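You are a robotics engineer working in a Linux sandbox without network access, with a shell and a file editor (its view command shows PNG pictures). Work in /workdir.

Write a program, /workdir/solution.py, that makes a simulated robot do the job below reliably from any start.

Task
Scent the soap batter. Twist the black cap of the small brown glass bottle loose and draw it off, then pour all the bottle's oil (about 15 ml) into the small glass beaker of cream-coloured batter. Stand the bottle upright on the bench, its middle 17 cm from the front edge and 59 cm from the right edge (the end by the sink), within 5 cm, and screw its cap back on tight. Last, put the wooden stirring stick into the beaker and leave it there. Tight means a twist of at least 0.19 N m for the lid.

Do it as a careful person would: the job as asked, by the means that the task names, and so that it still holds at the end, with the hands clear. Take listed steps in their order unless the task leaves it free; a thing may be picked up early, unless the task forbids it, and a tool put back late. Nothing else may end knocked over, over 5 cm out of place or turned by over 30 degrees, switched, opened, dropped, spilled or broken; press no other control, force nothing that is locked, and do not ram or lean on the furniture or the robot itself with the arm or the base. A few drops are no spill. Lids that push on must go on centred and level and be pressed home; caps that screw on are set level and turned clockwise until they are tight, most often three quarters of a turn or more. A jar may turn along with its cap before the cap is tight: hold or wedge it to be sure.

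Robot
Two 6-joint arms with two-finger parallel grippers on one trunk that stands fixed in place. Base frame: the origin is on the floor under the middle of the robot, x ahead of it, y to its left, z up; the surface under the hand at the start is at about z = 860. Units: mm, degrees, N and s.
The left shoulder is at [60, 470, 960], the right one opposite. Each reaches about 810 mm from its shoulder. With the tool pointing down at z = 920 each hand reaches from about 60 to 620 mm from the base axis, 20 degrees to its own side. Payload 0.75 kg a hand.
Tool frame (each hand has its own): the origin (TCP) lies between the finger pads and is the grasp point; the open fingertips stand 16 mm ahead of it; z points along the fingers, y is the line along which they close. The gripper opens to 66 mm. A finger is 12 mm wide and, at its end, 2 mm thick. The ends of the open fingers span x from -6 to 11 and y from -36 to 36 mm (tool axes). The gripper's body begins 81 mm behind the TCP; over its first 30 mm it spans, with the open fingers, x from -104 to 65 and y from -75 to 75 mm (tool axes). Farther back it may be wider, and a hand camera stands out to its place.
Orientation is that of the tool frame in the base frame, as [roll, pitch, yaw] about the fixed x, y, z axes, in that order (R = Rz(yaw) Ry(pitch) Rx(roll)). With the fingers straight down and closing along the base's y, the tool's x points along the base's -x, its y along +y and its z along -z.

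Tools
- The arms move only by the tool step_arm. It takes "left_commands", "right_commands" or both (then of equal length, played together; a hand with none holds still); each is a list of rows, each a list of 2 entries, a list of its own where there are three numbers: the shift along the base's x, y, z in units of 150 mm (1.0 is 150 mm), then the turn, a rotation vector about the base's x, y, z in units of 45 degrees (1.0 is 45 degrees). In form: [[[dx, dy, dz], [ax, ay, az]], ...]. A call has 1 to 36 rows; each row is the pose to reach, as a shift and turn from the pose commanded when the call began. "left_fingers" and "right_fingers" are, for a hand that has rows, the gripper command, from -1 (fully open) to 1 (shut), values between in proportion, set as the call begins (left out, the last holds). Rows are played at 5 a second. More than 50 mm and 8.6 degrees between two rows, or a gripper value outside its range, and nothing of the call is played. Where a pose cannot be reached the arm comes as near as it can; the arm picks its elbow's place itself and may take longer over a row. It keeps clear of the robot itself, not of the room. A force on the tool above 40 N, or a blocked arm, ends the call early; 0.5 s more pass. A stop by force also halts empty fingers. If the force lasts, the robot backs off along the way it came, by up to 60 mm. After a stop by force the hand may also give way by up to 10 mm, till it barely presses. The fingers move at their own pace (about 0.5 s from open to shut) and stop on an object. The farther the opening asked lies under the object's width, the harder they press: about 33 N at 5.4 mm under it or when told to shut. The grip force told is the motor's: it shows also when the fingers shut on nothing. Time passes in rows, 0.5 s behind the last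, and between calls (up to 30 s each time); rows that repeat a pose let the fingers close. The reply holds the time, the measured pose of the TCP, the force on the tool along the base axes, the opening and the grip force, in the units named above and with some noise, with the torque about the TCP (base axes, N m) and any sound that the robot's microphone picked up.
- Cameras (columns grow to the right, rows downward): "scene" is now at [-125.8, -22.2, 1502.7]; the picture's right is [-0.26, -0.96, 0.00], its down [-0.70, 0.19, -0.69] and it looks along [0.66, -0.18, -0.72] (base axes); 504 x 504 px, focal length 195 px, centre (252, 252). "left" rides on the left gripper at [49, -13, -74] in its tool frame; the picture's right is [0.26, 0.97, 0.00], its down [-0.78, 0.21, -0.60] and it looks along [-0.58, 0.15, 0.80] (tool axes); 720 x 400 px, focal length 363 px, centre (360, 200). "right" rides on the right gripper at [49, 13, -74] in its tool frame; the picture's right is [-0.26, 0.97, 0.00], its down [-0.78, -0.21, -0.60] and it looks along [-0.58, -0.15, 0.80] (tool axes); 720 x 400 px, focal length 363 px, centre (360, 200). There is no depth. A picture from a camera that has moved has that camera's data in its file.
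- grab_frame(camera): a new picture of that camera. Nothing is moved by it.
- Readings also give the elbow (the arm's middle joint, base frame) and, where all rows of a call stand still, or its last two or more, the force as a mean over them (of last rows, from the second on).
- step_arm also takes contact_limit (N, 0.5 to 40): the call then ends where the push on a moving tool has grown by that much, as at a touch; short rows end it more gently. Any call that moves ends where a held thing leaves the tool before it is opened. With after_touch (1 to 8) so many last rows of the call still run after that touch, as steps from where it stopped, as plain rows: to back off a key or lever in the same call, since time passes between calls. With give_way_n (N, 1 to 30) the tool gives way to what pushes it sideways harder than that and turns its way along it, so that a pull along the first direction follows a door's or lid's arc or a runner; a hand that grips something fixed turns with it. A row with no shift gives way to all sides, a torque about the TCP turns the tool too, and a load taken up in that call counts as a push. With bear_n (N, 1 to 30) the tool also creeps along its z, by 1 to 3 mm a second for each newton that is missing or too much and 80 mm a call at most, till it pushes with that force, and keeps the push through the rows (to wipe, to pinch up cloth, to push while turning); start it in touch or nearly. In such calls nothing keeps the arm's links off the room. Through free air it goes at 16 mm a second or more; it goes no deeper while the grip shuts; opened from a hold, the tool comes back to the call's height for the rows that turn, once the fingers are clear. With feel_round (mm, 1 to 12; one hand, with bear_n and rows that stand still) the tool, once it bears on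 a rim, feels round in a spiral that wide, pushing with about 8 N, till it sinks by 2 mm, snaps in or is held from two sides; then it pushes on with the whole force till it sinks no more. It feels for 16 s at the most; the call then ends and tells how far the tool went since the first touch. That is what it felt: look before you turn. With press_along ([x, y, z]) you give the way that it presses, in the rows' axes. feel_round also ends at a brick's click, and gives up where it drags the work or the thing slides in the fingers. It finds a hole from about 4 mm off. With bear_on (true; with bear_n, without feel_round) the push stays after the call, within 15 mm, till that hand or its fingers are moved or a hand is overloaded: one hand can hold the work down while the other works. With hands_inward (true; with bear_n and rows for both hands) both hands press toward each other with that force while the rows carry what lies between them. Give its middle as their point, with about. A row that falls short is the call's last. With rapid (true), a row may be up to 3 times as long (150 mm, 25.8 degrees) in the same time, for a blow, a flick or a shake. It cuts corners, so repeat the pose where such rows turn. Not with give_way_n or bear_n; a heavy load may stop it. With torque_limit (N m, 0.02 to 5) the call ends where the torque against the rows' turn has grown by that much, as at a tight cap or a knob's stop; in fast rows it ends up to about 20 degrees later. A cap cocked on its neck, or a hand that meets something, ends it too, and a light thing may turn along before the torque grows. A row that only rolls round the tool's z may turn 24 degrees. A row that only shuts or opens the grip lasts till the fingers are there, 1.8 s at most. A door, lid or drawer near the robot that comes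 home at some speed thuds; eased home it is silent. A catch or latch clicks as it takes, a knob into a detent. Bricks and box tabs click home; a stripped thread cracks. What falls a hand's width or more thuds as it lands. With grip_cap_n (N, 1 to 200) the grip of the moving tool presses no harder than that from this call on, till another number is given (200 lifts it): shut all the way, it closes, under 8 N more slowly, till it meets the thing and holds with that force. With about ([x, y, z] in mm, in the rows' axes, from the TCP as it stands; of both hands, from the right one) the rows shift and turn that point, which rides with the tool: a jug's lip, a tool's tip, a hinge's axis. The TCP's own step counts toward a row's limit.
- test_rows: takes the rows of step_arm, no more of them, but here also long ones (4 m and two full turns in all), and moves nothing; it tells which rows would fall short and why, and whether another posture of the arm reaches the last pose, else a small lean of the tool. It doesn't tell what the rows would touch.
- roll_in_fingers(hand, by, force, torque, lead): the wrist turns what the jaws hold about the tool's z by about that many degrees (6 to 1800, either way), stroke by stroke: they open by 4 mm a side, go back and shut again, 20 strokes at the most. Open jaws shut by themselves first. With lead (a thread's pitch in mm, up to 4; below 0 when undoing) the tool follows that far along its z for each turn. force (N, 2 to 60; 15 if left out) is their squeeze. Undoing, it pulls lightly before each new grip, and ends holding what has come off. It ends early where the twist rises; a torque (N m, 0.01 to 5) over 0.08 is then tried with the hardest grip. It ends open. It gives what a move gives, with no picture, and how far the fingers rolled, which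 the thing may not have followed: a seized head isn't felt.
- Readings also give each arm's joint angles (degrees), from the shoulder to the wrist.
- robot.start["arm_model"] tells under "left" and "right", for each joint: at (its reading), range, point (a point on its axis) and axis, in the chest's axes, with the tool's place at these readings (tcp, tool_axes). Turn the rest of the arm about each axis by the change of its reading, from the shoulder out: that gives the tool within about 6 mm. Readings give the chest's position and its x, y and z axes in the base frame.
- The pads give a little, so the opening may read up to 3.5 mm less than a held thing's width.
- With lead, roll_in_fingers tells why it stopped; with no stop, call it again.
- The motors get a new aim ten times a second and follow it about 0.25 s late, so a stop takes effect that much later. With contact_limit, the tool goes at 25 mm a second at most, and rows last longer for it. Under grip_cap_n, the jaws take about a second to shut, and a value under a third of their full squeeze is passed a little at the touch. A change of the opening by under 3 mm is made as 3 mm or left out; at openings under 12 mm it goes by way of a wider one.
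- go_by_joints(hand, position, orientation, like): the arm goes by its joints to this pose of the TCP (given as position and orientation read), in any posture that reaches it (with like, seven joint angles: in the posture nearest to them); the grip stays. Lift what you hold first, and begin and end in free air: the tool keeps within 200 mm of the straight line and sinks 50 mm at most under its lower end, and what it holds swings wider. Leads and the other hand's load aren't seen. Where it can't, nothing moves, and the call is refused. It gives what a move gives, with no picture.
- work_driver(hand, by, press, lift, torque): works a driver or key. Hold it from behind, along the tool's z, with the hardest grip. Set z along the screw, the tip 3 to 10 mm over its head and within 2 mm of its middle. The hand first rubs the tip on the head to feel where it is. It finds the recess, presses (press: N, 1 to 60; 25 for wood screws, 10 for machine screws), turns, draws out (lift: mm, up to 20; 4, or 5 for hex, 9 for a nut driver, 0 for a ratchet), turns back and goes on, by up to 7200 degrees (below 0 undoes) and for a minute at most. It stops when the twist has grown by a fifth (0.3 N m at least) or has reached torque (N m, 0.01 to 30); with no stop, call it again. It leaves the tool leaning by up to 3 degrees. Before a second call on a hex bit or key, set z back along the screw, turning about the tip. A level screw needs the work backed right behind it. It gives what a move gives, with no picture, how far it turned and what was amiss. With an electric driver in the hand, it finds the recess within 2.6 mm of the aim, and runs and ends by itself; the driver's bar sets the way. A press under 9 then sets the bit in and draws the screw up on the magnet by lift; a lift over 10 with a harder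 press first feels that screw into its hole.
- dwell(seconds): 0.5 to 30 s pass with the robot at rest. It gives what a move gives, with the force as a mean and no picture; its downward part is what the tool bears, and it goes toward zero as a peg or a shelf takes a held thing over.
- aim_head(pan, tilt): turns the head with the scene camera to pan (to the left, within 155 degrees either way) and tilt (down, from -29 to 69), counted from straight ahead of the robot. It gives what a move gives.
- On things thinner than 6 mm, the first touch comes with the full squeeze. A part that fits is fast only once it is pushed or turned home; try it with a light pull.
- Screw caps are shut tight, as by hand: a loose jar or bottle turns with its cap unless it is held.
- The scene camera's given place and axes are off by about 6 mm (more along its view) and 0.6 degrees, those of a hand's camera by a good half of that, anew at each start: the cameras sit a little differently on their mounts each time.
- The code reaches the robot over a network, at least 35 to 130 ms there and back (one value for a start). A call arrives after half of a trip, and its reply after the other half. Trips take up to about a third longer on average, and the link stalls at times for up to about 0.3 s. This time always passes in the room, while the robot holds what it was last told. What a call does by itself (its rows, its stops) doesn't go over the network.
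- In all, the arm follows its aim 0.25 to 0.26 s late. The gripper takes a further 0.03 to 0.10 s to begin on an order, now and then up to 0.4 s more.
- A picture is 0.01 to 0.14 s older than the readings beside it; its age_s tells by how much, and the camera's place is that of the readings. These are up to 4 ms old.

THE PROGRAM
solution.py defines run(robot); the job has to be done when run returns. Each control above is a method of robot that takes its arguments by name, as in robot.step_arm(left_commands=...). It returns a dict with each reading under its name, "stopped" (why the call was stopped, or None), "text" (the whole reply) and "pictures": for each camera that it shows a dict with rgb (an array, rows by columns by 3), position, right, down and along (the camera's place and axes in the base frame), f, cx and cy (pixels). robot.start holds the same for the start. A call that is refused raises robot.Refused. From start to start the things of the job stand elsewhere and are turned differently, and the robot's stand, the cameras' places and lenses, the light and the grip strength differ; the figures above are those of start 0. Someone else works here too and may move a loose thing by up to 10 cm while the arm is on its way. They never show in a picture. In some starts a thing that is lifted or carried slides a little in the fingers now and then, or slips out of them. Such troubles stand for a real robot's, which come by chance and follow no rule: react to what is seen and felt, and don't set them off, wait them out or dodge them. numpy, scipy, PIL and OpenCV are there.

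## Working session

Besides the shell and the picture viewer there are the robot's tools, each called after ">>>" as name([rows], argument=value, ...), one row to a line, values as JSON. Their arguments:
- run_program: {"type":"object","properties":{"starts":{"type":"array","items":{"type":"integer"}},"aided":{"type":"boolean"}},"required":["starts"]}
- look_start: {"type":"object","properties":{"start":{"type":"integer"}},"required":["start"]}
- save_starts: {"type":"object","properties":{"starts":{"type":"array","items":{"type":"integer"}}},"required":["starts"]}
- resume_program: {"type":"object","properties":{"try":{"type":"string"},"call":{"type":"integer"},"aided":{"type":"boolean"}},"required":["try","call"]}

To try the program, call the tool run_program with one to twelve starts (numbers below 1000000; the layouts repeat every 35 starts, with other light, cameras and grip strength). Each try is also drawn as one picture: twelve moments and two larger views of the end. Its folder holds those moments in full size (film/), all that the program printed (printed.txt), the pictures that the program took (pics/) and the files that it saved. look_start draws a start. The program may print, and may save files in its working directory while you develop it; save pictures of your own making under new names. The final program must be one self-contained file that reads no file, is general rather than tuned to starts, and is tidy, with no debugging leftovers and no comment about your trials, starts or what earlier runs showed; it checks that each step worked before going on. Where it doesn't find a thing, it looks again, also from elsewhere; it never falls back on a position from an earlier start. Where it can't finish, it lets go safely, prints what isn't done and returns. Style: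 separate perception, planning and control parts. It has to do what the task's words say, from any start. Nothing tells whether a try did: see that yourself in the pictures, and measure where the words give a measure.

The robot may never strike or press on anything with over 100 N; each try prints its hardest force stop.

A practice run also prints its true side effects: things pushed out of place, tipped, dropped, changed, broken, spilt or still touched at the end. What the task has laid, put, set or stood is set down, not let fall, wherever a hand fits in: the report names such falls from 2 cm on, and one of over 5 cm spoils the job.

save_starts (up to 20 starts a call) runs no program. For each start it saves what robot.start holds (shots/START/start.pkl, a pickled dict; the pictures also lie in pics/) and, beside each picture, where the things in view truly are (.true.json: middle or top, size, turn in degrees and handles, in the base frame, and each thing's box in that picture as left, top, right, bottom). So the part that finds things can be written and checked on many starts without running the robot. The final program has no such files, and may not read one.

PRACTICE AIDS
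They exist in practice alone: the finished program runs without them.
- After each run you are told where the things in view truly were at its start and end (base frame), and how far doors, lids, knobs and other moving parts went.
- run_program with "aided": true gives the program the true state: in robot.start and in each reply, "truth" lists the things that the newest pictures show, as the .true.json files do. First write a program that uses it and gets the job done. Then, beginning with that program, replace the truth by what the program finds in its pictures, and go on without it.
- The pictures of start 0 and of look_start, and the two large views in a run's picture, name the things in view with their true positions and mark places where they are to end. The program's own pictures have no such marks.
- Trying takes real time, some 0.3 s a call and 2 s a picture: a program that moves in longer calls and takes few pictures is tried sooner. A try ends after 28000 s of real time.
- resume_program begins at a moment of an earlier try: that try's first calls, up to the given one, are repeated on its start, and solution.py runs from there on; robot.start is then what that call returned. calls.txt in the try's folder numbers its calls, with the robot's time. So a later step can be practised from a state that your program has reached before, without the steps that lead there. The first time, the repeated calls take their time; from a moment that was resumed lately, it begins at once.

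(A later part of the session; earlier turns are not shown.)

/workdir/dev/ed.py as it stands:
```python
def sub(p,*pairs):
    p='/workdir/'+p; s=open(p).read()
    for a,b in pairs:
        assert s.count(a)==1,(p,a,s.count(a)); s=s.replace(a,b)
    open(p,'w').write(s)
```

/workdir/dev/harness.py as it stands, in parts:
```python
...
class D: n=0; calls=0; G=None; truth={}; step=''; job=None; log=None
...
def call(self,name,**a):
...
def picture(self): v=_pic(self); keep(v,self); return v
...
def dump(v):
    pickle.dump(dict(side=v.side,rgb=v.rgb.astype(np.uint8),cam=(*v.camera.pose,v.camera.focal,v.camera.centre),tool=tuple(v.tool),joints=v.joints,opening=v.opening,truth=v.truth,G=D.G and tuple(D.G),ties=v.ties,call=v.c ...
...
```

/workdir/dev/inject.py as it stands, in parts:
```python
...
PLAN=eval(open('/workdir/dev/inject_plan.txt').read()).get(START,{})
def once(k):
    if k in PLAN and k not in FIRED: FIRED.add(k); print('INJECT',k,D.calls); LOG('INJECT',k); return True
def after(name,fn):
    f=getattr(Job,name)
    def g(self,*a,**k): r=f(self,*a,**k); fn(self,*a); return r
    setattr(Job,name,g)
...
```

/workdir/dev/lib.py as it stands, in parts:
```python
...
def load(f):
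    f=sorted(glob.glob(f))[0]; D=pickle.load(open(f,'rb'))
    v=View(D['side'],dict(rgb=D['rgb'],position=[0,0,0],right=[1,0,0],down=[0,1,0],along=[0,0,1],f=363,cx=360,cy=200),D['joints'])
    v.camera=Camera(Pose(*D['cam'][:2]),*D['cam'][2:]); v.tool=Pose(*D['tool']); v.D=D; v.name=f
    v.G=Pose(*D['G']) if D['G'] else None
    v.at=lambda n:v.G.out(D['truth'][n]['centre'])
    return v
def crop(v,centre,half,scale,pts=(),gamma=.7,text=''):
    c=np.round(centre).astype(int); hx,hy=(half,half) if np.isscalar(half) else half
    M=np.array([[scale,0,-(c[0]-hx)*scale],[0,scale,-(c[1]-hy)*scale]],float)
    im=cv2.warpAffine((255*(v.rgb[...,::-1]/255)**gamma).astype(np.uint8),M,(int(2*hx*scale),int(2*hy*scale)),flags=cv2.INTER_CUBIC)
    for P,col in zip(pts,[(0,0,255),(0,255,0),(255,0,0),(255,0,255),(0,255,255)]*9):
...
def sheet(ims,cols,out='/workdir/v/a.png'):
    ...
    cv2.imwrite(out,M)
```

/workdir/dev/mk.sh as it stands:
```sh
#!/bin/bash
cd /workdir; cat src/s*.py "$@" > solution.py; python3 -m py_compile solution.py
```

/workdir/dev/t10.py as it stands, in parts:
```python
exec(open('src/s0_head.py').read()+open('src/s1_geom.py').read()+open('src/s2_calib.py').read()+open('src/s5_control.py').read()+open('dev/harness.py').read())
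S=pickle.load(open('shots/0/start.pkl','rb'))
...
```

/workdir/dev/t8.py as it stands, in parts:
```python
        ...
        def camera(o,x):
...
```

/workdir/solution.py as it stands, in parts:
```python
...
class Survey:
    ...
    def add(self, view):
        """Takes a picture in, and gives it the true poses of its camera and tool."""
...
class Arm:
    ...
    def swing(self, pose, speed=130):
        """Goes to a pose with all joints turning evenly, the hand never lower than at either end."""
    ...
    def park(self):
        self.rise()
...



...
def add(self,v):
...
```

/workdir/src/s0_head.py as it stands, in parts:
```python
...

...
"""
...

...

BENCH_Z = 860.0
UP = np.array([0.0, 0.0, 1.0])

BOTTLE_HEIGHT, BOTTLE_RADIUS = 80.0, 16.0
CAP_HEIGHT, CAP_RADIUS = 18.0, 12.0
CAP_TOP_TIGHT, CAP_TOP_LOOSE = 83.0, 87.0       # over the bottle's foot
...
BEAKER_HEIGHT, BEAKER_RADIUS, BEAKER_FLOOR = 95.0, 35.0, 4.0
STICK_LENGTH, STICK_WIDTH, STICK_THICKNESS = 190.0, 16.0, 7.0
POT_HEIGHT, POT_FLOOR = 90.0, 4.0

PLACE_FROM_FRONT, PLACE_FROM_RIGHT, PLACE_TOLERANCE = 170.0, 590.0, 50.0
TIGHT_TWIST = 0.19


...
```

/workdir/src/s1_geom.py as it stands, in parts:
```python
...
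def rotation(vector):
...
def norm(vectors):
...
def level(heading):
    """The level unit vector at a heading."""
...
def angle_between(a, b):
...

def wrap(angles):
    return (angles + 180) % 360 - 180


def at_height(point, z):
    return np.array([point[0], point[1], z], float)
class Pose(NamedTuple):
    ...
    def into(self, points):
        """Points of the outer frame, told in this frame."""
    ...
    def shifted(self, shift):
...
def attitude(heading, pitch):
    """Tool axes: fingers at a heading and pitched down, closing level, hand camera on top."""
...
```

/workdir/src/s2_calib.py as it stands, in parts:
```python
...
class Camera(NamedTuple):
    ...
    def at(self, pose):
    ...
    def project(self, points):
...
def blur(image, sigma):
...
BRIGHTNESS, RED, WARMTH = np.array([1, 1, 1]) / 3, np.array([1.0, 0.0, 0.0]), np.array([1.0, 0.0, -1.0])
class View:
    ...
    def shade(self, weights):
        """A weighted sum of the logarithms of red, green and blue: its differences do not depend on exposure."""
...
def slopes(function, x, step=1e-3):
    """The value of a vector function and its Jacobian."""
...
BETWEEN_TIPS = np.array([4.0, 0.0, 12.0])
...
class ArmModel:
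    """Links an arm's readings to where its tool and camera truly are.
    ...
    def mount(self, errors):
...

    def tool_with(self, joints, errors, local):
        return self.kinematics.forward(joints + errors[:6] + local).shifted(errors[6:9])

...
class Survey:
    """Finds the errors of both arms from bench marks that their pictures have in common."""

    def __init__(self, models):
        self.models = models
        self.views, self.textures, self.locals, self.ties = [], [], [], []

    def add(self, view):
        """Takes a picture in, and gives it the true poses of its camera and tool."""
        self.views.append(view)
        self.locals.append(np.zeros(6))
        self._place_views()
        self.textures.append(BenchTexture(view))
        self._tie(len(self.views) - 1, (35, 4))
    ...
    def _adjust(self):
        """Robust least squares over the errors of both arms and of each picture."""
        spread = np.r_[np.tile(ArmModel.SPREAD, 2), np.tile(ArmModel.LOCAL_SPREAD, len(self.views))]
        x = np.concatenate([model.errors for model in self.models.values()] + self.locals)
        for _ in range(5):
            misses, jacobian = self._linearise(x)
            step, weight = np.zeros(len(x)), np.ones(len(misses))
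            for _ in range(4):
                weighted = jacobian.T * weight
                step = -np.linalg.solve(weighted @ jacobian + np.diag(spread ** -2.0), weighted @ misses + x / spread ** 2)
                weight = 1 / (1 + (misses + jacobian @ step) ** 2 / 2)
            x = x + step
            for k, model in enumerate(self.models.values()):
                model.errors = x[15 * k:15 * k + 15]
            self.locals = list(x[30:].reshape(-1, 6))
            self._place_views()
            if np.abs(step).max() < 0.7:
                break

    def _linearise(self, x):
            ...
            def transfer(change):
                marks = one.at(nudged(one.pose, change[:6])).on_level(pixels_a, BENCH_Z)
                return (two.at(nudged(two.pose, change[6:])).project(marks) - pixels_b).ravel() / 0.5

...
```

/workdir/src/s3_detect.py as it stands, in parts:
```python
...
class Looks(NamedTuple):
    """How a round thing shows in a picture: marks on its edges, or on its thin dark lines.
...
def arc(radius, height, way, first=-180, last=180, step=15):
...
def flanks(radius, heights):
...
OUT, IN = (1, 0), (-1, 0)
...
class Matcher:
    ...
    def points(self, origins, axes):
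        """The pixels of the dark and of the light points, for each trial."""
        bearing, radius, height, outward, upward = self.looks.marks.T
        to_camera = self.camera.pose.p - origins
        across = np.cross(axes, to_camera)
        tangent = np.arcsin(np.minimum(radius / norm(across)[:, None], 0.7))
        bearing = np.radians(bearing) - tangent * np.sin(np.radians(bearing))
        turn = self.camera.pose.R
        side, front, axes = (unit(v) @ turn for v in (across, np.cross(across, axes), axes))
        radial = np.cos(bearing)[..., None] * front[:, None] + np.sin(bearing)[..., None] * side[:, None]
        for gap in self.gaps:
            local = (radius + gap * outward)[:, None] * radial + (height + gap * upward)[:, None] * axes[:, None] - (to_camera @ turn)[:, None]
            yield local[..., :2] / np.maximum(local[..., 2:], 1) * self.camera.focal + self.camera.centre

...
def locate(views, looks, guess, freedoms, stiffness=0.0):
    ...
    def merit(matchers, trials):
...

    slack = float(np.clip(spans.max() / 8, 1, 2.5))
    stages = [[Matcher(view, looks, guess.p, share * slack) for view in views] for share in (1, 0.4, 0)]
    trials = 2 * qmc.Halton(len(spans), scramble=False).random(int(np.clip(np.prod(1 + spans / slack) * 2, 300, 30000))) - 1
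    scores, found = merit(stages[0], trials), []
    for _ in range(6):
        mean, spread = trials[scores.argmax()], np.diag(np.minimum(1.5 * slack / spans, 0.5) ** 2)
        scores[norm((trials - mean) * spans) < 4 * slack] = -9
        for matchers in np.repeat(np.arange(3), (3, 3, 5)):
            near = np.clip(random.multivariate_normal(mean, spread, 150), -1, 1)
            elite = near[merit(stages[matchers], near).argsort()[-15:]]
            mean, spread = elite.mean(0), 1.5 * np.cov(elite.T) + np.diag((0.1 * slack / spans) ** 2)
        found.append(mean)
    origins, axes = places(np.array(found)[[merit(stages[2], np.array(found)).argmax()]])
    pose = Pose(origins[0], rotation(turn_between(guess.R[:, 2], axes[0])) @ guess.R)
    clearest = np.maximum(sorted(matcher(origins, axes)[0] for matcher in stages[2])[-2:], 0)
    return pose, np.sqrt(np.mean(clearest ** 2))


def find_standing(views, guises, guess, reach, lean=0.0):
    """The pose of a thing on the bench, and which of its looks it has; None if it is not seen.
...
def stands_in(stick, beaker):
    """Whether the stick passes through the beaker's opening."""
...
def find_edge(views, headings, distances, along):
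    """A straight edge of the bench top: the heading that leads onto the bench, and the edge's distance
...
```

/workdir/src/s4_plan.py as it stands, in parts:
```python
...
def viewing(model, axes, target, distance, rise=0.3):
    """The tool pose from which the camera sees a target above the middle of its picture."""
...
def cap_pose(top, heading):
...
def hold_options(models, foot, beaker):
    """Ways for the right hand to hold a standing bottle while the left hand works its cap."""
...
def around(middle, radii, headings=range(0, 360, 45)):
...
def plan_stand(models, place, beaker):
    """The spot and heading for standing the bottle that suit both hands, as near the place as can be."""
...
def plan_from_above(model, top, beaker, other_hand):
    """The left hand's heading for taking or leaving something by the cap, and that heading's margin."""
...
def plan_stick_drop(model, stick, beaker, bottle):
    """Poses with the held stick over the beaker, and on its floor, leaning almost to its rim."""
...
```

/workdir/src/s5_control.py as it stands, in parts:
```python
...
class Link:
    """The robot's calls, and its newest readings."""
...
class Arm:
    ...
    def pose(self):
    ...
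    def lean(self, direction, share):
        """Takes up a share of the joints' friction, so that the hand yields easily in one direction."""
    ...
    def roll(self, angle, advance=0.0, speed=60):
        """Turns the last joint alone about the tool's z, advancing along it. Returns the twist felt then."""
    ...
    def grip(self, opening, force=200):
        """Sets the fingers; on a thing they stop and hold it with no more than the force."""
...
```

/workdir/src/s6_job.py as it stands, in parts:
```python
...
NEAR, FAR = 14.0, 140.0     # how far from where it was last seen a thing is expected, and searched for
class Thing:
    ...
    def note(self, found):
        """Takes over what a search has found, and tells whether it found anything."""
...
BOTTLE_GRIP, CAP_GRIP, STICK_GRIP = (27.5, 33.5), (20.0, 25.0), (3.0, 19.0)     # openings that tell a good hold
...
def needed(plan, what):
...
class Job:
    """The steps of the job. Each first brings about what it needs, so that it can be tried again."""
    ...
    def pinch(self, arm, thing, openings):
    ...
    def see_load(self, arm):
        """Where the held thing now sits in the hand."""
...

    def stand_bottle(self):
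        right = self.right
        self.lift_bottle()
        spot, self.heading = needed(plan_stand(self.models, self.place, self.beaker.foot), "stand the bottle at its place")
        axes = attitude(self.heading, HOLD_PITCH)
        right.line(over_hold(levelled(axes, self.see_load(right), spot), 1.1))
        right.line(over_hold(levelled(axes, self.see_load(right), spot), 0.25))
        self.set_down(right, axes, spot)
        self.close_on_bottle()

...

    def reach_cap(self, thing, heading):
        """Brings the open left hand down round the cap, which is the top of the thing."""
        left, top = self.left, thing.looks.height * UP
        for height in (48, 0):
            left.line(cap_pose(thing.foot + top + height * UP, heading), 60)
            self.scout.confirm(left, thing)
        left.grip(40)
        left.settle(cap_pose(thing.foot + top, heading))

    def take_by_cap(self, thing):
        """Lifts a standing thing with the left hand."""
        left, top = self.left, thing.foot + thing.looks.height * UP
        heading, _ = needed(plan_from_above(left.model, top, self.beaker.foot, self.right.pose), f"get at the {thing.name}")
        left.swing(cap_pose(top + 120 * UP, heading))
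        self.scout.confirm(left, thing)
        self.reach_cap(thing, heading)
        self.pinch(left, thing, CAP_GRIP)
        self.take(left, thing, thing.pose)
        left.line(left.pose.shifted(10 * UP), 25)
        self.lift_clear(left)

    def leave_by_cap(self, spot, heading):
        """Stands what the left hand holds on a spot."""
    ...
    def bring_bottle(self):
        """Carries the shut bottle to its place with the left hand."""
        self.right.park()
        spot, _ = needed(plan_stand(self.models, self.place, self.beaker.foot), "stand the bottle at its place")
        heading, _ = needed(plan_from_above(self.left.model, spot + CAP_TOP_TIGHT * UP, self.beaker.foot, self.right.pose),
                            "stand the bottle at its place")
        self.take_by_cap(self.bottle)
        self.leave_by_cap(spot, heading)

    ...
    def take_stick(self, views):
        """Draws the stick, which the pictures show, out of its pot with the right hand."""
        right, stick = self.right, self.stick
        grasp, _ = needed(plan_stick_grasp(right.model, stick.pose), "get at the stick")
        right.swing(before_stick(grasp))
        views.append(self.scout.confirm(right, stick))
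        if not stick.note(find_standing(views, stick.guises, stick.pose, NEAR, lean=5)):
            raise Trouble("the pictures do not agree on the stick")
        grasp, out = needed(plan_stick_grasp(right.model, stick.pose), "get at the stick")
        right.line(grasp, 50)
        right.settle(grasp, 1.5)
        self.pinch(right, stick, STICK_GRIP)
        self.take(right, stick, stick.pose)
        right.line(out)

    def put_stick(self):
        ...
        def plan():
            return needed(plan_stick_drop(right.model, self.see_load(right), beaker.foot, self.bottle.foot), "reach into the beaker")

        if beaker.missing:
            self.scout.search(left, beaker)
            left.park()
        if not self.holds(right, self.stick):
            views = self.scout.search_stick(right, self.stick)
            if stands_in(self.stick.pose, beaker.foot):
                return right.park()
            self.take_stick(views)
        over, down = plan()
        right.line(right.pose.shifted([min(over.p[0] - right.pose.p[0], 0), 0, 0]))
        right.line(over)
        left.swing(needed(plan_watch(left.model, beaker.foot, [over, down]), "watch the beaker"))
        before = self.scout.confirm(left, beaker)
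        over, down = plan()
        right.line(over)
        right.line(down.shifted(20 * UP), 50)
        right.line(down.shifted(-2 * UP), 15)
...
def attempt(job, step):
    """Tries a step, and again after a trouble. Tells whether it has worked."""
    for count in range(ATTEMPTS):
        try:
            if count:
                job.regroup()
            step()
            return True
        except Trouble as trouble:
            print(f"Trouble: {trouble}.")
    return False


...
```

View /workdir/v/a.png

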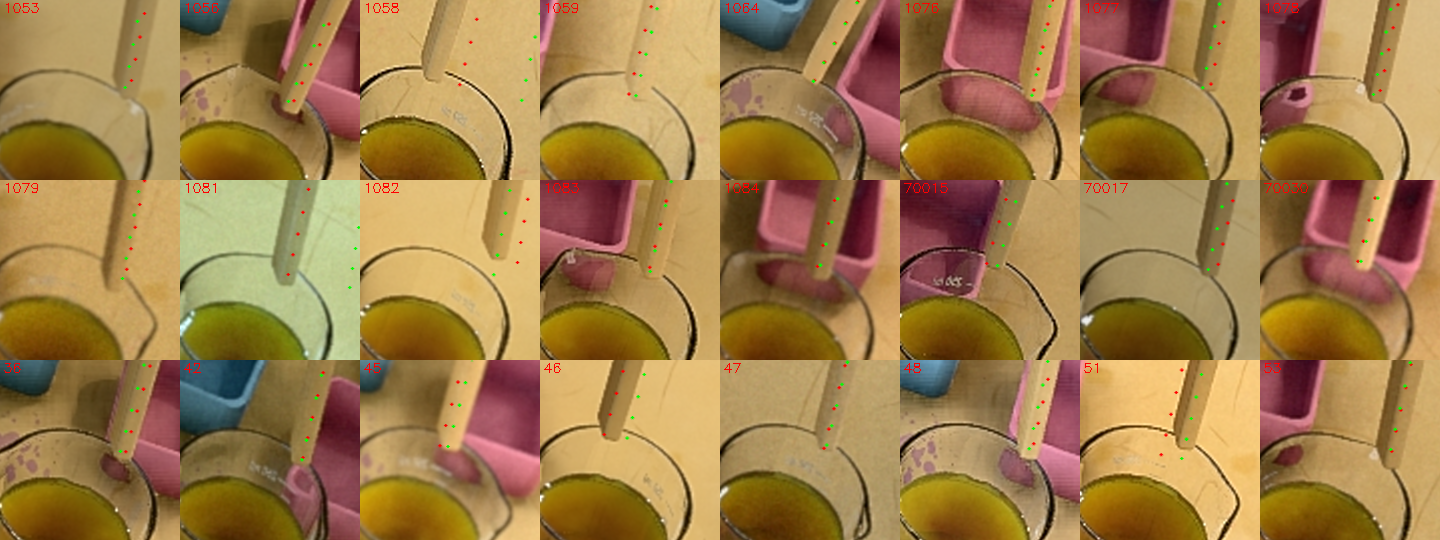

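```bash
cd /workdir && cat > /tmp/e.py <<'E'
exec(open('dev/ed.py').read())
sub('src/s6_job.py',("""        if not stick.note(find_standing(views, stick.guises, stick.pose, NEAR, lean=5)):
""","""        lean = angle_between(stick.pose.R[:, 2], UP)
        if not stick.note(find_standing(views, stick.guises, stick.pose, NEAR, lean=5 * (lean > 1))):
"""))
E
python3 /tmp/e.py; grep -h -E "loc stick8.2 (2 r140|3 r14)" runs/03[01]_start*/log.txt | cut -c1-100 | head -16; grep -n "Tz" runs/031_start1083/log.txt | grep roll | tail -28 | awk '{printf "%s ", $(NF-2)}'
```

```text
      loc stick8.2 2 r140 f2 m0.80 [ 723.2 -273.3  864. ] [0. 0.] err[-0.7 -1.1  0. ]
      loc stick8.2 3 r14 f4 m0.82 [ 735.4 -273.   864. ] [-4.9 -0.1] err[ 3.4 -1.  -0.4]
      loc stick8.2 2 r140 f2 m0.78 [ 712.7 -237.1  864. ] [0. 0.] err[ 0.2 -1.5  0. ]
      loc stick8.2 3 r14 f4 m0.81 [ 724.1 -234.1  864. ] [-4.9 -0.9] err[ 3.4  0.  -0.4]
      loc stick8.2 2 r140 f2 m0.81 [ 732.6 -274.9  864. ] [0. 0.] err[ 0.6 -1.   0. ]
      loc stick8.2 3 r14 f4 m0.89 [ 721.7 -272.8  864. ] [ 4.  -0.3] err[-3.6  0.7 -0.2]
      loc stick8.2 2 r140 f2 m0.79 [ 727.7 -277.2  864. ] [0. 0.] err[ 0.7 -0.2  0. ]
      loc stick8.2 3 r14 f4 m0.85 [ 727.4 -277.5  864. ] [-0.   0.2] err[ 0.5 -0.2 -0. ]
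      loc stick8.2 2 r140 f2 m0.78 [ 771.6 -222.7  864. ] [0. 0.] err[-0.4  0.6  0. ]
      loc stick8.2 3 r14 f4 m0.84 [ 778.6 -221.1  864. ] [-2.5 -0.3] err[ 2.5  1.6 -0.1]
      loc stick8.2 2 r140 f2 m0.77 [ 719.6 -286.   864. ] [0. 0.] err[-0.9  0.6  0. ]
      loc stick8.2 3 r14 f4 m0.87 [ 732.5 -286.2  864. ] [-4.3 -0.1] err[ 4.9  0.3 -0.3]
      loc stick8.2 2 r140 f2 m0.76 [ 712.6 -283.6  864. ] [0. 0.] err[-2.7 -0.8  0. ]
      loc stick8.2 3 r14 f4 m0.85 [ 727.6 -285.9  864. ] [-5.   0.5] err[ 4.1 -2.2 -0.4]
      loc stick8.2 2 r140 f2 m0.75 [ 727.  -222.4  864. ] [0. 0.] err[1.7 0.4 0. ]
      loc stick8.2 3 r14 f4 m0.84 [ 734.8 -222.1  864. ] [-4.2 -0.1] err[ 2.6  0.5 -0.3]
0.0 0.01 -0.01 0.03 0.07 0.03 0.05 -0.05 0.09 0.07 0.08 0.05 -0.02 0.08 0.08 0.1 0.03 -0.05 0.07 0.05 0.05 0.1 -0.06 0.06 0.1 0.19 0.27 0.37 
```

```bash
cd /workdir && cat > dev/probe.py <<'E'

# ---- probes (development only)
_c2=Link.call
def call2(self,name,**a):
    if name=='dwell' and D.step=='pour':
        j=D.job
        for s in (0.5,1,1.5,2,10,15):
            r=_c2(self,'dwell',seconds=s); j.left.picture(); j.right.picture()
        return r
    return _c2(self,name,**a)
Link.call=call2
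_tight=Job.screw_cap_tight
def tight(self,first,last):
    _tight(self,first,last); left=self.left
    left.grip(36); left.roll(-5); left.roll(5); self.link.call('dwell',seconds=20); left.grip(0)
    print('undo twist',[round(float(left.roll(-3,0)),2) for _ in range(14)])
    raise SystemExit
Job.screw_cap_tight=tight
_r2=run
def run(robot):
    try: _r2(robot)
    except SystemExit:
        for v in D.views:
            if not hasattr(v,'dumped'): dump(v)
E
dev/mk.sh dev/harness.py dev/probe.py
```

```text
(no output)
```

>>> run_program(starts=[1083,1064], aided=true)

```text
start 1083: the program ran to its end; ended at 491 s after 227 calls; force stops 0; side effects: scent is still touched; scent/cap is still touched; picture: runs/032_start1083/film.png
truly, at the start (base frame, mm): oil dropper bottle middle [330.0, 90.0, 900.0], turned -60.0 degrees; batter beaker middle [498.0, -53.0, 907.0], turned 130.0 degrees; soap bench top [675.0, 500.0, 860.0], turned -90.0 degrees; stirring stick middle [720.0, -330.0, 959.0], turned -90.0 degrees; lid middle [330.0, 90.0, 934.0], turned -60.0 degrees; kitchen scale tare button middle [524.0, 45.0, 879.0], slid to -0.0 (shut 0.0, open 2.0); soap mould middle [525.0, -200.0, 878.0], turned -90.0 degrees; rubber stamp middle [520.0, -330.0, 899.0], turned -90.0 degrees; fresh calendula soap bar middle [520.0, 325.0, 872.0], turned -96.0 degrees
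truly, at the end (base frame, mm): oil dropper bottle middle [350.0, 41.0, 900.0], turned -59.0 degrees; batter beaker middle [498.0, -53.0, 907.0], turned 130.0 degrees; soap bench top [675.0, 500.0, 860.0], turned -90.0 degrees; stirring stick middle [720.0, -330.0, 959.0], turned -90.0 degrees; lid middle [350.0, 41.0, 935.0], turned 74.0 degrees; kitchen scale middle [610.0, 100.0, 869.0], turned -90.0 degrees; soap mould middle [525.0, -200.0, 878.0], turned -90.0 degrees; fresh calendula soap bar middle [520.0, 325.0, 872.0], turned -96.0 degrees; soap mould middle [630.0, -240.0, 878.0], turned -90.0 degrees; measuring jug middle [720.0, -100.0, 932.0], turned 110.0 degrees; rubber stamp middle [520.0, -330.0, 899.0], turned -90.0 degrees; pink pigment pump middle [753.0, 1.0, 1004.0], slid to -0.0 (shut 0.0, open 13.0); pink pigment bottle middle [765.0, -5.0, 916.0], turned -115.0 degrees
truly, parts that move: kitchen scale tare button slides from 0 (shut) to 2 (open) mm: -0 at the start, -0 to -0 on the way, -0 at the end; pink pigment pump slides from 0 (shut) to 13 (open) mm: -0 at the start, -0 to -0 on the way, -0 at the end; press ram slides from 0 (shut) to 38 (open) mm: -0 at the start, -0 to -0 on the way, -0 at the end; stirrer plate stir dial turns from 0 (shut) to 180 (open) degrees: 0 at the start, 0 to 0 on the way, 0 at the end
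set on in 18 calls, off [0.5 0.4]
tight 265.0 0.37 60.0
undo twist [-0.38, -0.32, -0.27, -0.23, -0.16, -0.12, -0.06, -0.07, -0.05, -0.06, -0.08, -0.08, -0.29, -0.52]

start 1064: the program ran to its end; ended at 494 s after 223 calls; force stops 0; side effects: scent is still touched; scent/cap is still touched; picture: runs/032_start1064/film.png
truly, at the start (base frame, mm): oil dropper bottle middle [380.0, 190.0, 900.0], turned -60.0 degrees; batter beaker middle [613.0, 46.0, 907.0], turned -16.0 degrees; soap bench top [725.0, 600.0, 860.0], turned -90.0 degrees; stirring stick middle [770.0, -230.0, 959.0], turned -90.0 degrees; lid middle [380.0, 190.0, 934.0], turned -60.0 degrees; kitchen scale tare button middle [574.0, 145.0, 879.0], slid to -0.0 (shut 0.0, open 2.0); batch card middle [580.0, -370.0, 860.0], turned -87.0 degrees; rubber stamp middle [570.0, -230.0, 899.0], turned -90.0 degrees
truly, at the end (base frame, mm): oil dropper bottle middle [421.0, 127.0, 900.0], turned -82.0 degrees; batter beaker middle [613.0, 46.0, 907.0], turned -16.0 degrees; soap bench top [725.0, 600.0, 860.0], turned -90.0 degrees; stirring stick middle [770.0, -230.0, 959.0], turned -90.0 degrees; lid middle [421.0, 127.0, 935.0], turned 44.0 degrees; kitchen scale middle [660.0, 200.0, 869.0], turned -90.0 degrees; soap mould middle [575.0, -100.0, 878.0], turned -90.0 degrees; fresh calendula soap bar middle [570.0, 425.0, 872.0], turned -96.0 degrees; fresh juniper soap bar middle [675.0, 360.0, 872.0], turned -5.0 degrees; soap mould middle [680.0, -140.0, 878.0], turned -90.0 degrees; measuring jug middle [770.0, 0.0, 932.0], turned 110.0 degrees; rubber stamp middle [570.0, -230.0, 899.0], turned -90.0 degrees; pink pigment pump middle [803.0, 101.0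, 1004.0], slid to -0.0 (shut 0.0, open 13.0); pink pigment bottle middle [815.0, 95.0, 916.0], turned -115.0 degrees
truly, parts that move: kitchen scale tare button slides from 0 (shut) to 2 (open) mm: -0 at the start, -0 to -0 on the way, -0 at the end; pink pigment pump slides from 0 (shut) to 13 (open) mm: -0 at the start, -0 to -0 on the way, -0 at the end; press lever turns from 0 (shut) to 90 (open) degrees: -0 at the start, -0 to -0 on the way, -0 at the end; left hot plate heat dial turns from 210 (shut) to 0 (open) degrees: 210 at the start, 210 to 210 on the way, 210 at the end; stirrer plate heat dial turns from 270 (shut) to 0 (open) degrees: 270 at the start, 270 to 270 on the way, 270 at the end; stirrer plate stir dial turns from 0 (shut) to 180 (open) degrees: 0 at the start, 0 to 0 on the way, 0 at the end
set on in 11 calls, off [-1.6  2.3]
tight 280.0 0.36 60.0
undo twist [-0.37, -0.27, -0.24, -0.2, -0.14, -0.1, -0.03, -0.09, -0.1, -0.02, -0.08, -0.05, -0.12, -0.02]
```

```bash
cd /workdir/dev; cat > u29.py <<'E'
from lib import *
ims=[]
for d in sorted(glob.glob('/workdir/runs/032_start*')):
    fs=sorted(glob.glob(d+'/v*_l_pour.pkl'))
    for f in fs:
        v=load(f); c=v.camera.project(v.at('batter beaker')+45*UP); ims.append(crop(v,c,(45,65),2,text=os.path.basename(f)[:4],gamma=1))
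sheet(ims,8)
E
python3 u29.py
```

```text
(no output)
```

View /workdir/v/a.png

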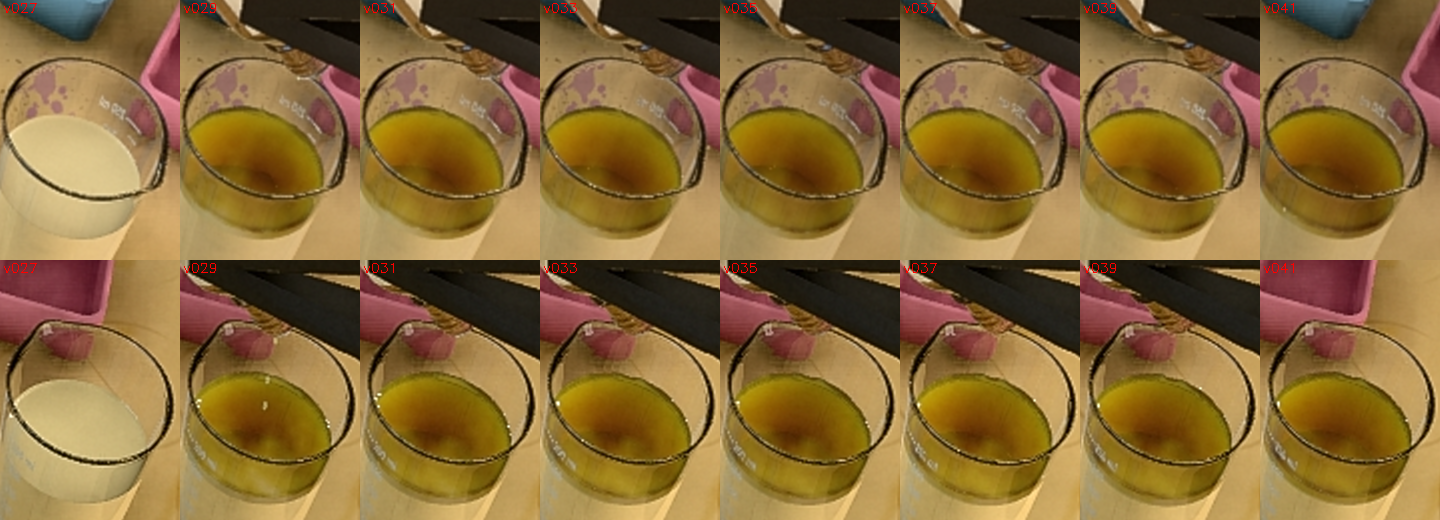

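```bash
cd /workdir && dev/mk.sh && python3 - <<'E'
import ast,re,collections
s=open('solution.py').read(); t=ast.parse(s)
names=collections.Counter(re.findall(r'[A-Za-z_]\w*',re.sub(r'""".*?"""|#.*','',s,flags=0)))
defs=set()
for n in ast.walk(t):
    if isinstance(n,(ast.FunctionDef,ast.ClassDef)): defs.add(n.name)
    if isinstance(n,ast.Name) and isinstance(n.ctx,ast.Store): defs.add(n.id)
    if isinstance(n,ast.Attribute) and isinstance(n.ctx,ast.Store): defs.add(n.attr)
    if isinstance(n,ast.alias): defs.add(n.asname or n.name)
    if isinstance(n,ast.arg): defs.add(n.arg)
print('unused',[d for d in defs if names[d]<2])
for f in ast.walk(t):
    if isinstance(f,ast.FunctionDef):
        st={n.id for n in ast.walk(f) if isinstance(n,ast.Name) and isinstance(n.ctx,ast.Store)}|{a.arg for a in f.args.args}
        ld={n.id for n in ast.walk(f) if isinstance(n,ast.Name) and isinstance(n.ctx,ast.Load)}
        if st-ld-{'_','self'}: print(f.name,st-ld-{'_','self'})
for i,l in enumerate(s.split('\n'),1):
    if len(l)>120: print(i,len(l),l.strip()[:150])
print([ (i+1) for i,l in enumerate(s.split('\n')) if l.startswith('# ====') and s.split('\n')[i-3:i].count('')!=2])
E
python3 -m pyflakes solution.py 2>&1 | head; python3 -m pycodestyle --max-line-length=120 solution.py 2>&1 | head -3
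```

```text
unused ['STICK_WIDTH', 'wrap', 'run', '__call__', 'CAP_RADIUS', 'STICK_THICKNESS']
270 122 return cv2.warpPerspective(image, homography, self.SHAPE[::-1], flags=cv2.INTER_LINEAR | cv2.WARP_INVERSE_MAP)
348 122 fits = [least_squares(misses, start, loss="soft_l1") for start in np.r_[[np.zeros(3)], 5 * np.eye(3), -5 * np.eye(3)]]
447 123 step = -np.linalg.solve(weighted @ jacobian + np.diag(spread ** -2.0), weighted @ misses + x / spread ** 2)
476 127 misses, jacobian = slopes(lambda e: (model.mount(e).into(BETWEEN_TIPS) - model.fingertips) / 0.3, model.errors)
520 127 marks = arc(10.8, top - 0.5, OUT, 90, 270) + arc(11.3, top - 17.8, OUT, -75, 75) + flanks(11.3, top - np.array([4, 9, 14]))
548 126 self.image = cv2.erode(blur(view.shade(looks.shade), 0.7), cv2.getStructuringElement(cv2.MORPH_ELLIPSE, (size, size)))
561 143 local = (radius + gap * outward)[:, None] * radial + (height + gap * upward)[:, None] * axes[:, None] - (to_camera @ turn)[:, None]
590 124 trials = 2 * qmc.Halton(len(spans), scramble=False).random(int(np.clip(np.prod(1 + spans / slack) * 2, 300, 30000))) - 1
638 125 freedoms = np.array([[*(slide * x), 0, 0, 0], [*(1.5 * y), 0, 0, 0], [*(slide * z), 0, 0, 0], [*(-pivot * lean), *lean]])
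648 141 marks = np.array([[bearing, r, z, 0.7 * way, -way] for bearing in range(-75, 76, 15) for way in (-1, 1) for r, z in zip(radii, heights)])
698 122 right = front and find_edge(views, [front[0] + 90], np.arange(-750, -300, 3), -front[1] - np.arange(10, 450, 6)[::-1])
701 123 return (front[1] + PLACE_FROM_FRONT) * level(front[0]) + (right[1] + PLACE_FROM_RIGHT) * level(right[0]) + BENCH_Z * UP
738 122 return [viewing(model, attitude(heading, pitch) @ rotation([0, 0, roll]), at_height(place, BENCH_Z) + shift, distance)
825 123 for spot in around(place, (0, 12, 24, 34)) for margin, cost, heading in hold_options(models, spot, beaker))
1414 123 spot, self.heading = needed(plan_stand(self.models, self.place, self.beaker.foot), "stand the bottle at its place")
1435 124 heading, _ = needed(plan_from_above(left.model, top, self.beaker.foot, self.right.pose), f"get at the {thing.name}")
1458 123 heading, _ = needed(plan_from_above(self.left.model, spot + CAP_TOP_TIGHT * UP, self.beaker.foot, self.right.pose),
1614 133 return needed(plan_stick_drop(right.model, self.see_load(right), beaker.foot, self.bottle.foot), "reach into the beaker")
[910, 1112]
python3.13: No module named pyflakes
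python3.13: No module named pycodestyle
```

```bash
cd /workdir && cp -r src old/src_before_tidy && cat > /tmp/e.py <<'E'
exec(open('dev/ed.py').read())
sub('src/s0_head.py',
 ("CAP_HEIGHT, CAP_RADIUS = 18.0, 12.0","CAP_HEIGHT = 18.0"),
 ("STICK_LENGTH, STICK_WIDTH, STICK_THICKNESS = 190.0, 16.0, 7.0","STICK_LENGTH = 190.0"),
 ("TIGHT_TWIST = 0.19","TIGHT_TWIST = 0.19      # N m"))
sub('src/s1_geom.py',("""def wrap(angles):
    return (angles + 180) % 360 - 180


""",""))
sub('src/s2_calib.py',
 ("""            return cv2.warpPerspective(image, homography, self.SHAPE[::-1], flags=cv2.INTER_LINEAR | cv2.WARP_INVERSE_MAP)
""","""            flags = cv2.INTER_LINEAR | cv2.WARP_INVERSE_MAP
            return cv2.warpPerspective(image, homography, self.SHAPE[::-1], flags=flags)
"""),
 ("""    fits = [least_squares(misses, start, loss="soft_l1") for start in np.r_[[np.zeros(3)], 5 * np.eye(3), -5 * np.eye(3)]]
    best = min(fits, key=lambda fit: fit.cost)
    if np.median(np.abs(best.fun)) > 1.5 or norm(best.x) > 20:
        return None
    return mount.shifted(best.x).into(BETWEEN_TIPS)
""","""    guesses = np.r_[[np.zeros(3)], 5 * np.eye(3), -5 * np.eye(3)]
    fit = min((least_squares(misses, guess, loss="soft_l1") for guess in guesses), key=lambda fit: fit.cost)
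    if np.median(np.abs(fit.fun)) > 1.5 or norm(fit.x) > 20:
        return None
    return mount.shifted(fit.x).into(BETWEEN_TIPS)
"""),
 ("""                step = -np.linalg.solve(weighted @ jacobian + np.diag(spread ** -2.0), weighted @ misses + x / spread ** 2)
""","""                step = -np.linalg.solve(weighted @ jacobian + np.diag(prior), weighted @ misses + prior * x)
"""),
 ("""        spread = np.r_[np.tile(ArmModel.SPREAD, 2), np.tile(ArmModel.LOCAL_SPREAD, len(self.views))]
""","""        prior = np.r_[np.tile(ArmModel.SPREAD, 2), np.tile(ArmModel.LOCAL_SPREAD, len(self.views))] ** -2.0
"""),
 ("""misses, jacobian = slopes(lambda e: (model.mount(e).into(BETWEEN_TIPS) - model.fingertips) / 0.3, model.errors)""",
  """misses, jacobian = slopes(lambda errors: model.fingertip_miss(errors) / self.TIP_NOISE, model.errors)"""),
 ("""    def tool_with(self, joints, errors, local):""","""    def fingertip_miss(self, errors):
        return self.mount(errors).into(BETWEEN_TIPS) - self.fingertips

    def tool_with(self, joints, errors, local):"""),
 ("""- pixels_b).ravel() / 0.5""","""- pixels_b).ravel() / self.MARK_NOISE"""),
 ('''that their pictures have in common."""

''','''that their pictures have in common."""

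    MARK_NOISE, TIP_NOISE = 0.5, 0.3        # pixels, mm

'''))
sub('src/s3_detect.py',
 ("""    marks = arc(10.8, top - 0.5, OUT, 90, 270) + arc(11.3, top - 17.8, OUT, -75, 75) + flanks(11.3, top - np.array([4, 9, 14]))
    return Looks(np.array([*marks, *further_marks]), top, BRIGHTNESS, 0.5, 0.42)
""","""    far_top, near_bottom = arc(10.8, top - 0.5, OUT, 90, 270), arc(11.3, top - 17.8, OUT, -75, 75)
    sides = flanks(11.3, top - np.array([4, 9, 14]))
    return Looks(np.array([*far_top, *near_bottom, *sides, *further_marks]), top, BRIGHTNESS, 0.5, 0.42)
"""),
 ("""        self.image = cv2.erode(blur(view.shade(looks.shade), 0.7), cv2.getStructuringElement(cv2.MORPH_ELLIPSE, (size, size)))
""","""        widening = cv2.getStructuringElement(cv2.MORPH_ELLIPSE, (size, size))
        self.image = cv2.erode(blur(view.shade(looks.shade), 0.7), widening)
"""),
 ("""        for gap in self.gaps:
            local = (radius + gap * outward)[:, None] * radial + (height + gap * upward)[:, None] * axes[:, None] - (to_camera @ turn)[:, None]
""","""        feet = -(to_camera @ turn)[:, None]
        for gap in self.gaps:
            local = feet + (radius + gap * outward)[:, None] * radial + (height + gap * upward)[:, None] * axes[:, None]
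"""),
 ("""    trials = 2 * qmc.Halton(len(spans), scramble=False).random(int(np.clip(np.prod(1 + spans / slack) * 2, 300, 30000))) - 1
""","""    count = int(np.clip(np.prod(1 + spans / slack) * 2, 300, 30000))
    trials = 2 * qmc.Halton(len(spans), scramble=False).random(count) - 1
"""),
 ("""        for matchers in np.repeat(np.arange(3), (3, 3, 5)):""","""        for stage in np.repeat(np.arange(3), (3, 3, 5)):"""),
 ("""merit(stages[matchers], near)""","""merit(stages[stage], near)"""),
 ("""    freedoms = np.array([[*(slide * x), 0, 0, 0], [*(1.5 * y), 0, 0, 0], [*(slide * z), 0, 0, 0], [*(-pivot * lean), *lean]])
""","""    freedoms = np.array([[*shift, 0, 0, 0] for shift in (slide * x, 1.5 * y, slide * z)] + [[*(-pivot * lean), *lean]])
"""),
 ("""    marks = np.array([[bearing, r, z, 0.7 * way, -way] for bearing in range(-75, 76, 15) for way in (-1, 1) for r, z in zip(radii, heights)])
""","""    marks = np.array([[bearing, radius, height, 0.7 * way, -way]
                      for bearing, way in product(range(-75, 76, 15), (-1, 1))
                      for radius, height in zip(radii, heights)])
"""),
 ("""    right = front and find_edge(views, [front[0] + 90], np.arange(-750, -300, 3), -front[1] - np.arange(10, 450, 6)[::-1])
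    if right is None:
        return None
    return (front[1] + PLACE_FROM_FRONT) * level(front[0]) + (right[1] + PLACE_FROM_RIGHT) * level(right[0]) + BENCH_Z * UP
""","""    if front is None:
        return None
    heading, distance = front
    right = find_edge(views, [heading + 90], np.arange(-750, -300, 3), -distance - np.arange(10, 450, 6)[::-1])
    if right is None:
        return None
    return rotation(heading * UP) @ [distance + PLACE_FROM_FRONT, right[1] + PLACE_FROM_RIGHT, BENCH_Z]
"""))
sub('src/s4_plan.py',
 ("""    return [viewing(model, attitude(heading, pitch) @ rotation([0, 0, roll]), at_height(place, BENCH_Z) + shift, distance)
""","""    return [viewing(model, attitude(heading, pitch) @ rotation(roll * UP), at_height(place, BENCH_Z) + shift, distance)
"""),
 ("""                for spot in around(place, (0, 12, 24, 34)) for margin, cost, heading in hold_options(models, spot, beaker))
""","""                for spot in around(place, (0, 12, 24, 34))
                for margin, cost, heading in hold_options(models, spot, beaker))
"""))
sub('src/s6_job.py',
 ("""        spot, self.heading = needed(plan_stand(self.models, self.place, self.beaker.foot), "stand the bottle at its place")
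""","""        spot, self.heading = self.stand_at_place()
"""),
 ("""        spot, _ = needed(plan_stand(self.models, self.place, self.beaker.foot), "stand the bottle at its place")
        heading, _ = needed(plan_from_above(self.left.model, spot + CAP_TOP_TIGHT * UP, self.beaker.foot, self.right.pose),
                            "stand the bottle at its place")
""","""        spot, _ = self.stand_at_place()
        heading = self.heading_from_above(self.bottle, spot)
"""),
 ("""    def stand_bottle(self):
""",'''    def stand_at_place(self):
        """The spot for the bottle, and the right hand's heading there."""
        return needed(plan_stand(self.models, self.place, self.beaker.foot), "stand the bottle at its place")

    def stand_bottle(self):
'''),
 ("""        left, top = self.left, thing.foot + thing.looks.height * UP
        heading, _ = needed(plan_from_above(left.model, top, self.beaker.foot, self.right.pose), f"get at the {thing.name}")
        left.swing(cap_pose(top + 120 * UP, heading))
""","""        left, heading = self.left, self.heading_from_above(thing, thing.foot)
        left.swing(cap_pose(thing.foot + (thing.looks.height + 120) * UP, heading))
"""),
 ("""    def reach_cap(self, thing, heading):
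""",'''    def heading_from_above(self, thing, spot):
        """The left hand's heading for holding a thing by the cap while it stands on a spot."""
        plan = plan_from_above(self.left.model, spot + thing.looks.height * UP, self.beaker.foot, self.right.pose)
        return needed(plan, f"get at the {thing.name} from above")[0]

    def reach_cap(self, thing, heading):
'''),
 ("""            return needed(plan_stick_drop(right.model, self.see_load(right), beaker.foot, self.bottle.foot), "reach into the beaker")
""","""            poses = plan_stick_drop(right.model, self.see_load(right), beaker.foot, self.bottle.foot)
            return needed(poses, "reach into the beaker")
"""),
 ("""        lean = angle_between(stick.pose.R[:, 2], UP)
        if not stick.note(find_standing(views, stick.guises, stick.pose, NEAR, lean=5 * (lean > 1))):
""","""        leaning = angle_between(stick.pose.R[:, 2], UP) > 1
        if not stick.note(find_standing(views, stick.guises, stick.pose, NEAR, lean=5 if leaning else 0)):
"""),
 ("""            if stands_in(self.stick.pose, beaker.foot):
                return right.park()
""","""            if stands_in(self.stick.pose, beaker.foot):
                right.park()
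                return
"""),
 ("""        except Trouble as trouble:
            print(f"Trouble""","""        except (Trouble, ValueError) as trouble:
            print(f"Trouble"""))
import glob
fs=sorted(glob.glob('src/s*.py'))
for f in fs:
    s=open(f).read().strip('\n')+'\n'
    open(f,'w').write(s if f==fs[-1] else s+'\n\n')
E
python3 /tmp/e.py && dev/mk.sh && awk 'length>120{print FILENAME": "FNR": "length}' solution.py; wc -l solution.py; grep -n -B3 "^# ====" solution.py | head -40; grep -n "wrap(" dev/*.py | head -3
```

```text
1684 solution.py
33-    """A step did not work out."""
34-
35-
36:# ======================================================================== geometry
--
185-                         self.sign * first, bend, self.sign * last])
186-
187-
188:# ======================================================================== perception: cameras
--
490-        return slopes(offset, x)[1]
491-
492-
493:# ======================================================================== perception: things
--
712-    return rotation(heading * UP) @ [distance + PLACE_FROM_FRONT, right[1] + PLACE_FROM_RIGHT, BENCH_Z]
713-
714-
715:# ======================================================================== planning
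--
920-    return best(options)
921-
922-
923:# ======================================================================== control
--
1121-        self.swing(PARKED[self.side])
1122-
1123-
1124:# ======================================================================== looking for things
--
1196-        raise Trouble("the stick is not to be seen")
1197-
1198-
1199:# ======================================================================== the job
dev/kin.py:17:def wrap(a): return (a+180)%360-180
dev/kin.py:26:    return [np.array([s*a,q2,q3,wrap(s*c+k),g*b,wrap(s*e+k)]) for g,k in((1,0),(-1,180))]
```

```bash
cd /workdir && cat >> dev/inject.py <<'E'
if 'no_pour' in PLAN: plan_pour=lambda *a:None
if 'no_drop' in PLAN: plan_stick_drop=lambda *a:None
def a4(j):
    if once('carry_after'):
        old=j.bottle.pose; j.take_by_cap(j.bottle); j.leave_by_cap(old.p+PLAN['carry_after'],20); j.bottle.pose=old
after('shut_bottle',a4)
_sct=Job.screw_cap_tight
def sct(self,first,last):
    if once('cocked'):
        self.left.lean(-UP,0.7); self.pinch(self.left,self.bottle,CAP_GRIP); self.left.roll(45,.5); self.screwed=45; return
    _sct(self,first,last)
Job.screw_cap_tight=sct
E
cat > dev/inject_plan.txt <<'E'
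{2003:{'no_pour':1},
 2012:{'carry_bottle':[50,85,0],'cocked':1,'drop_stick_take_stick':100},
 2004:{'carry_after':[-50,55,0],'drop_stick_take_stick':80},
 2005:{'no_drop':1}}
E
python3 -c "print([s%35 for s in (2003,2012,2004,2005)])"; dev/mk.sh dev/harness.py dev/inject.py
```

```text
[8, 17, 9, 10]
```

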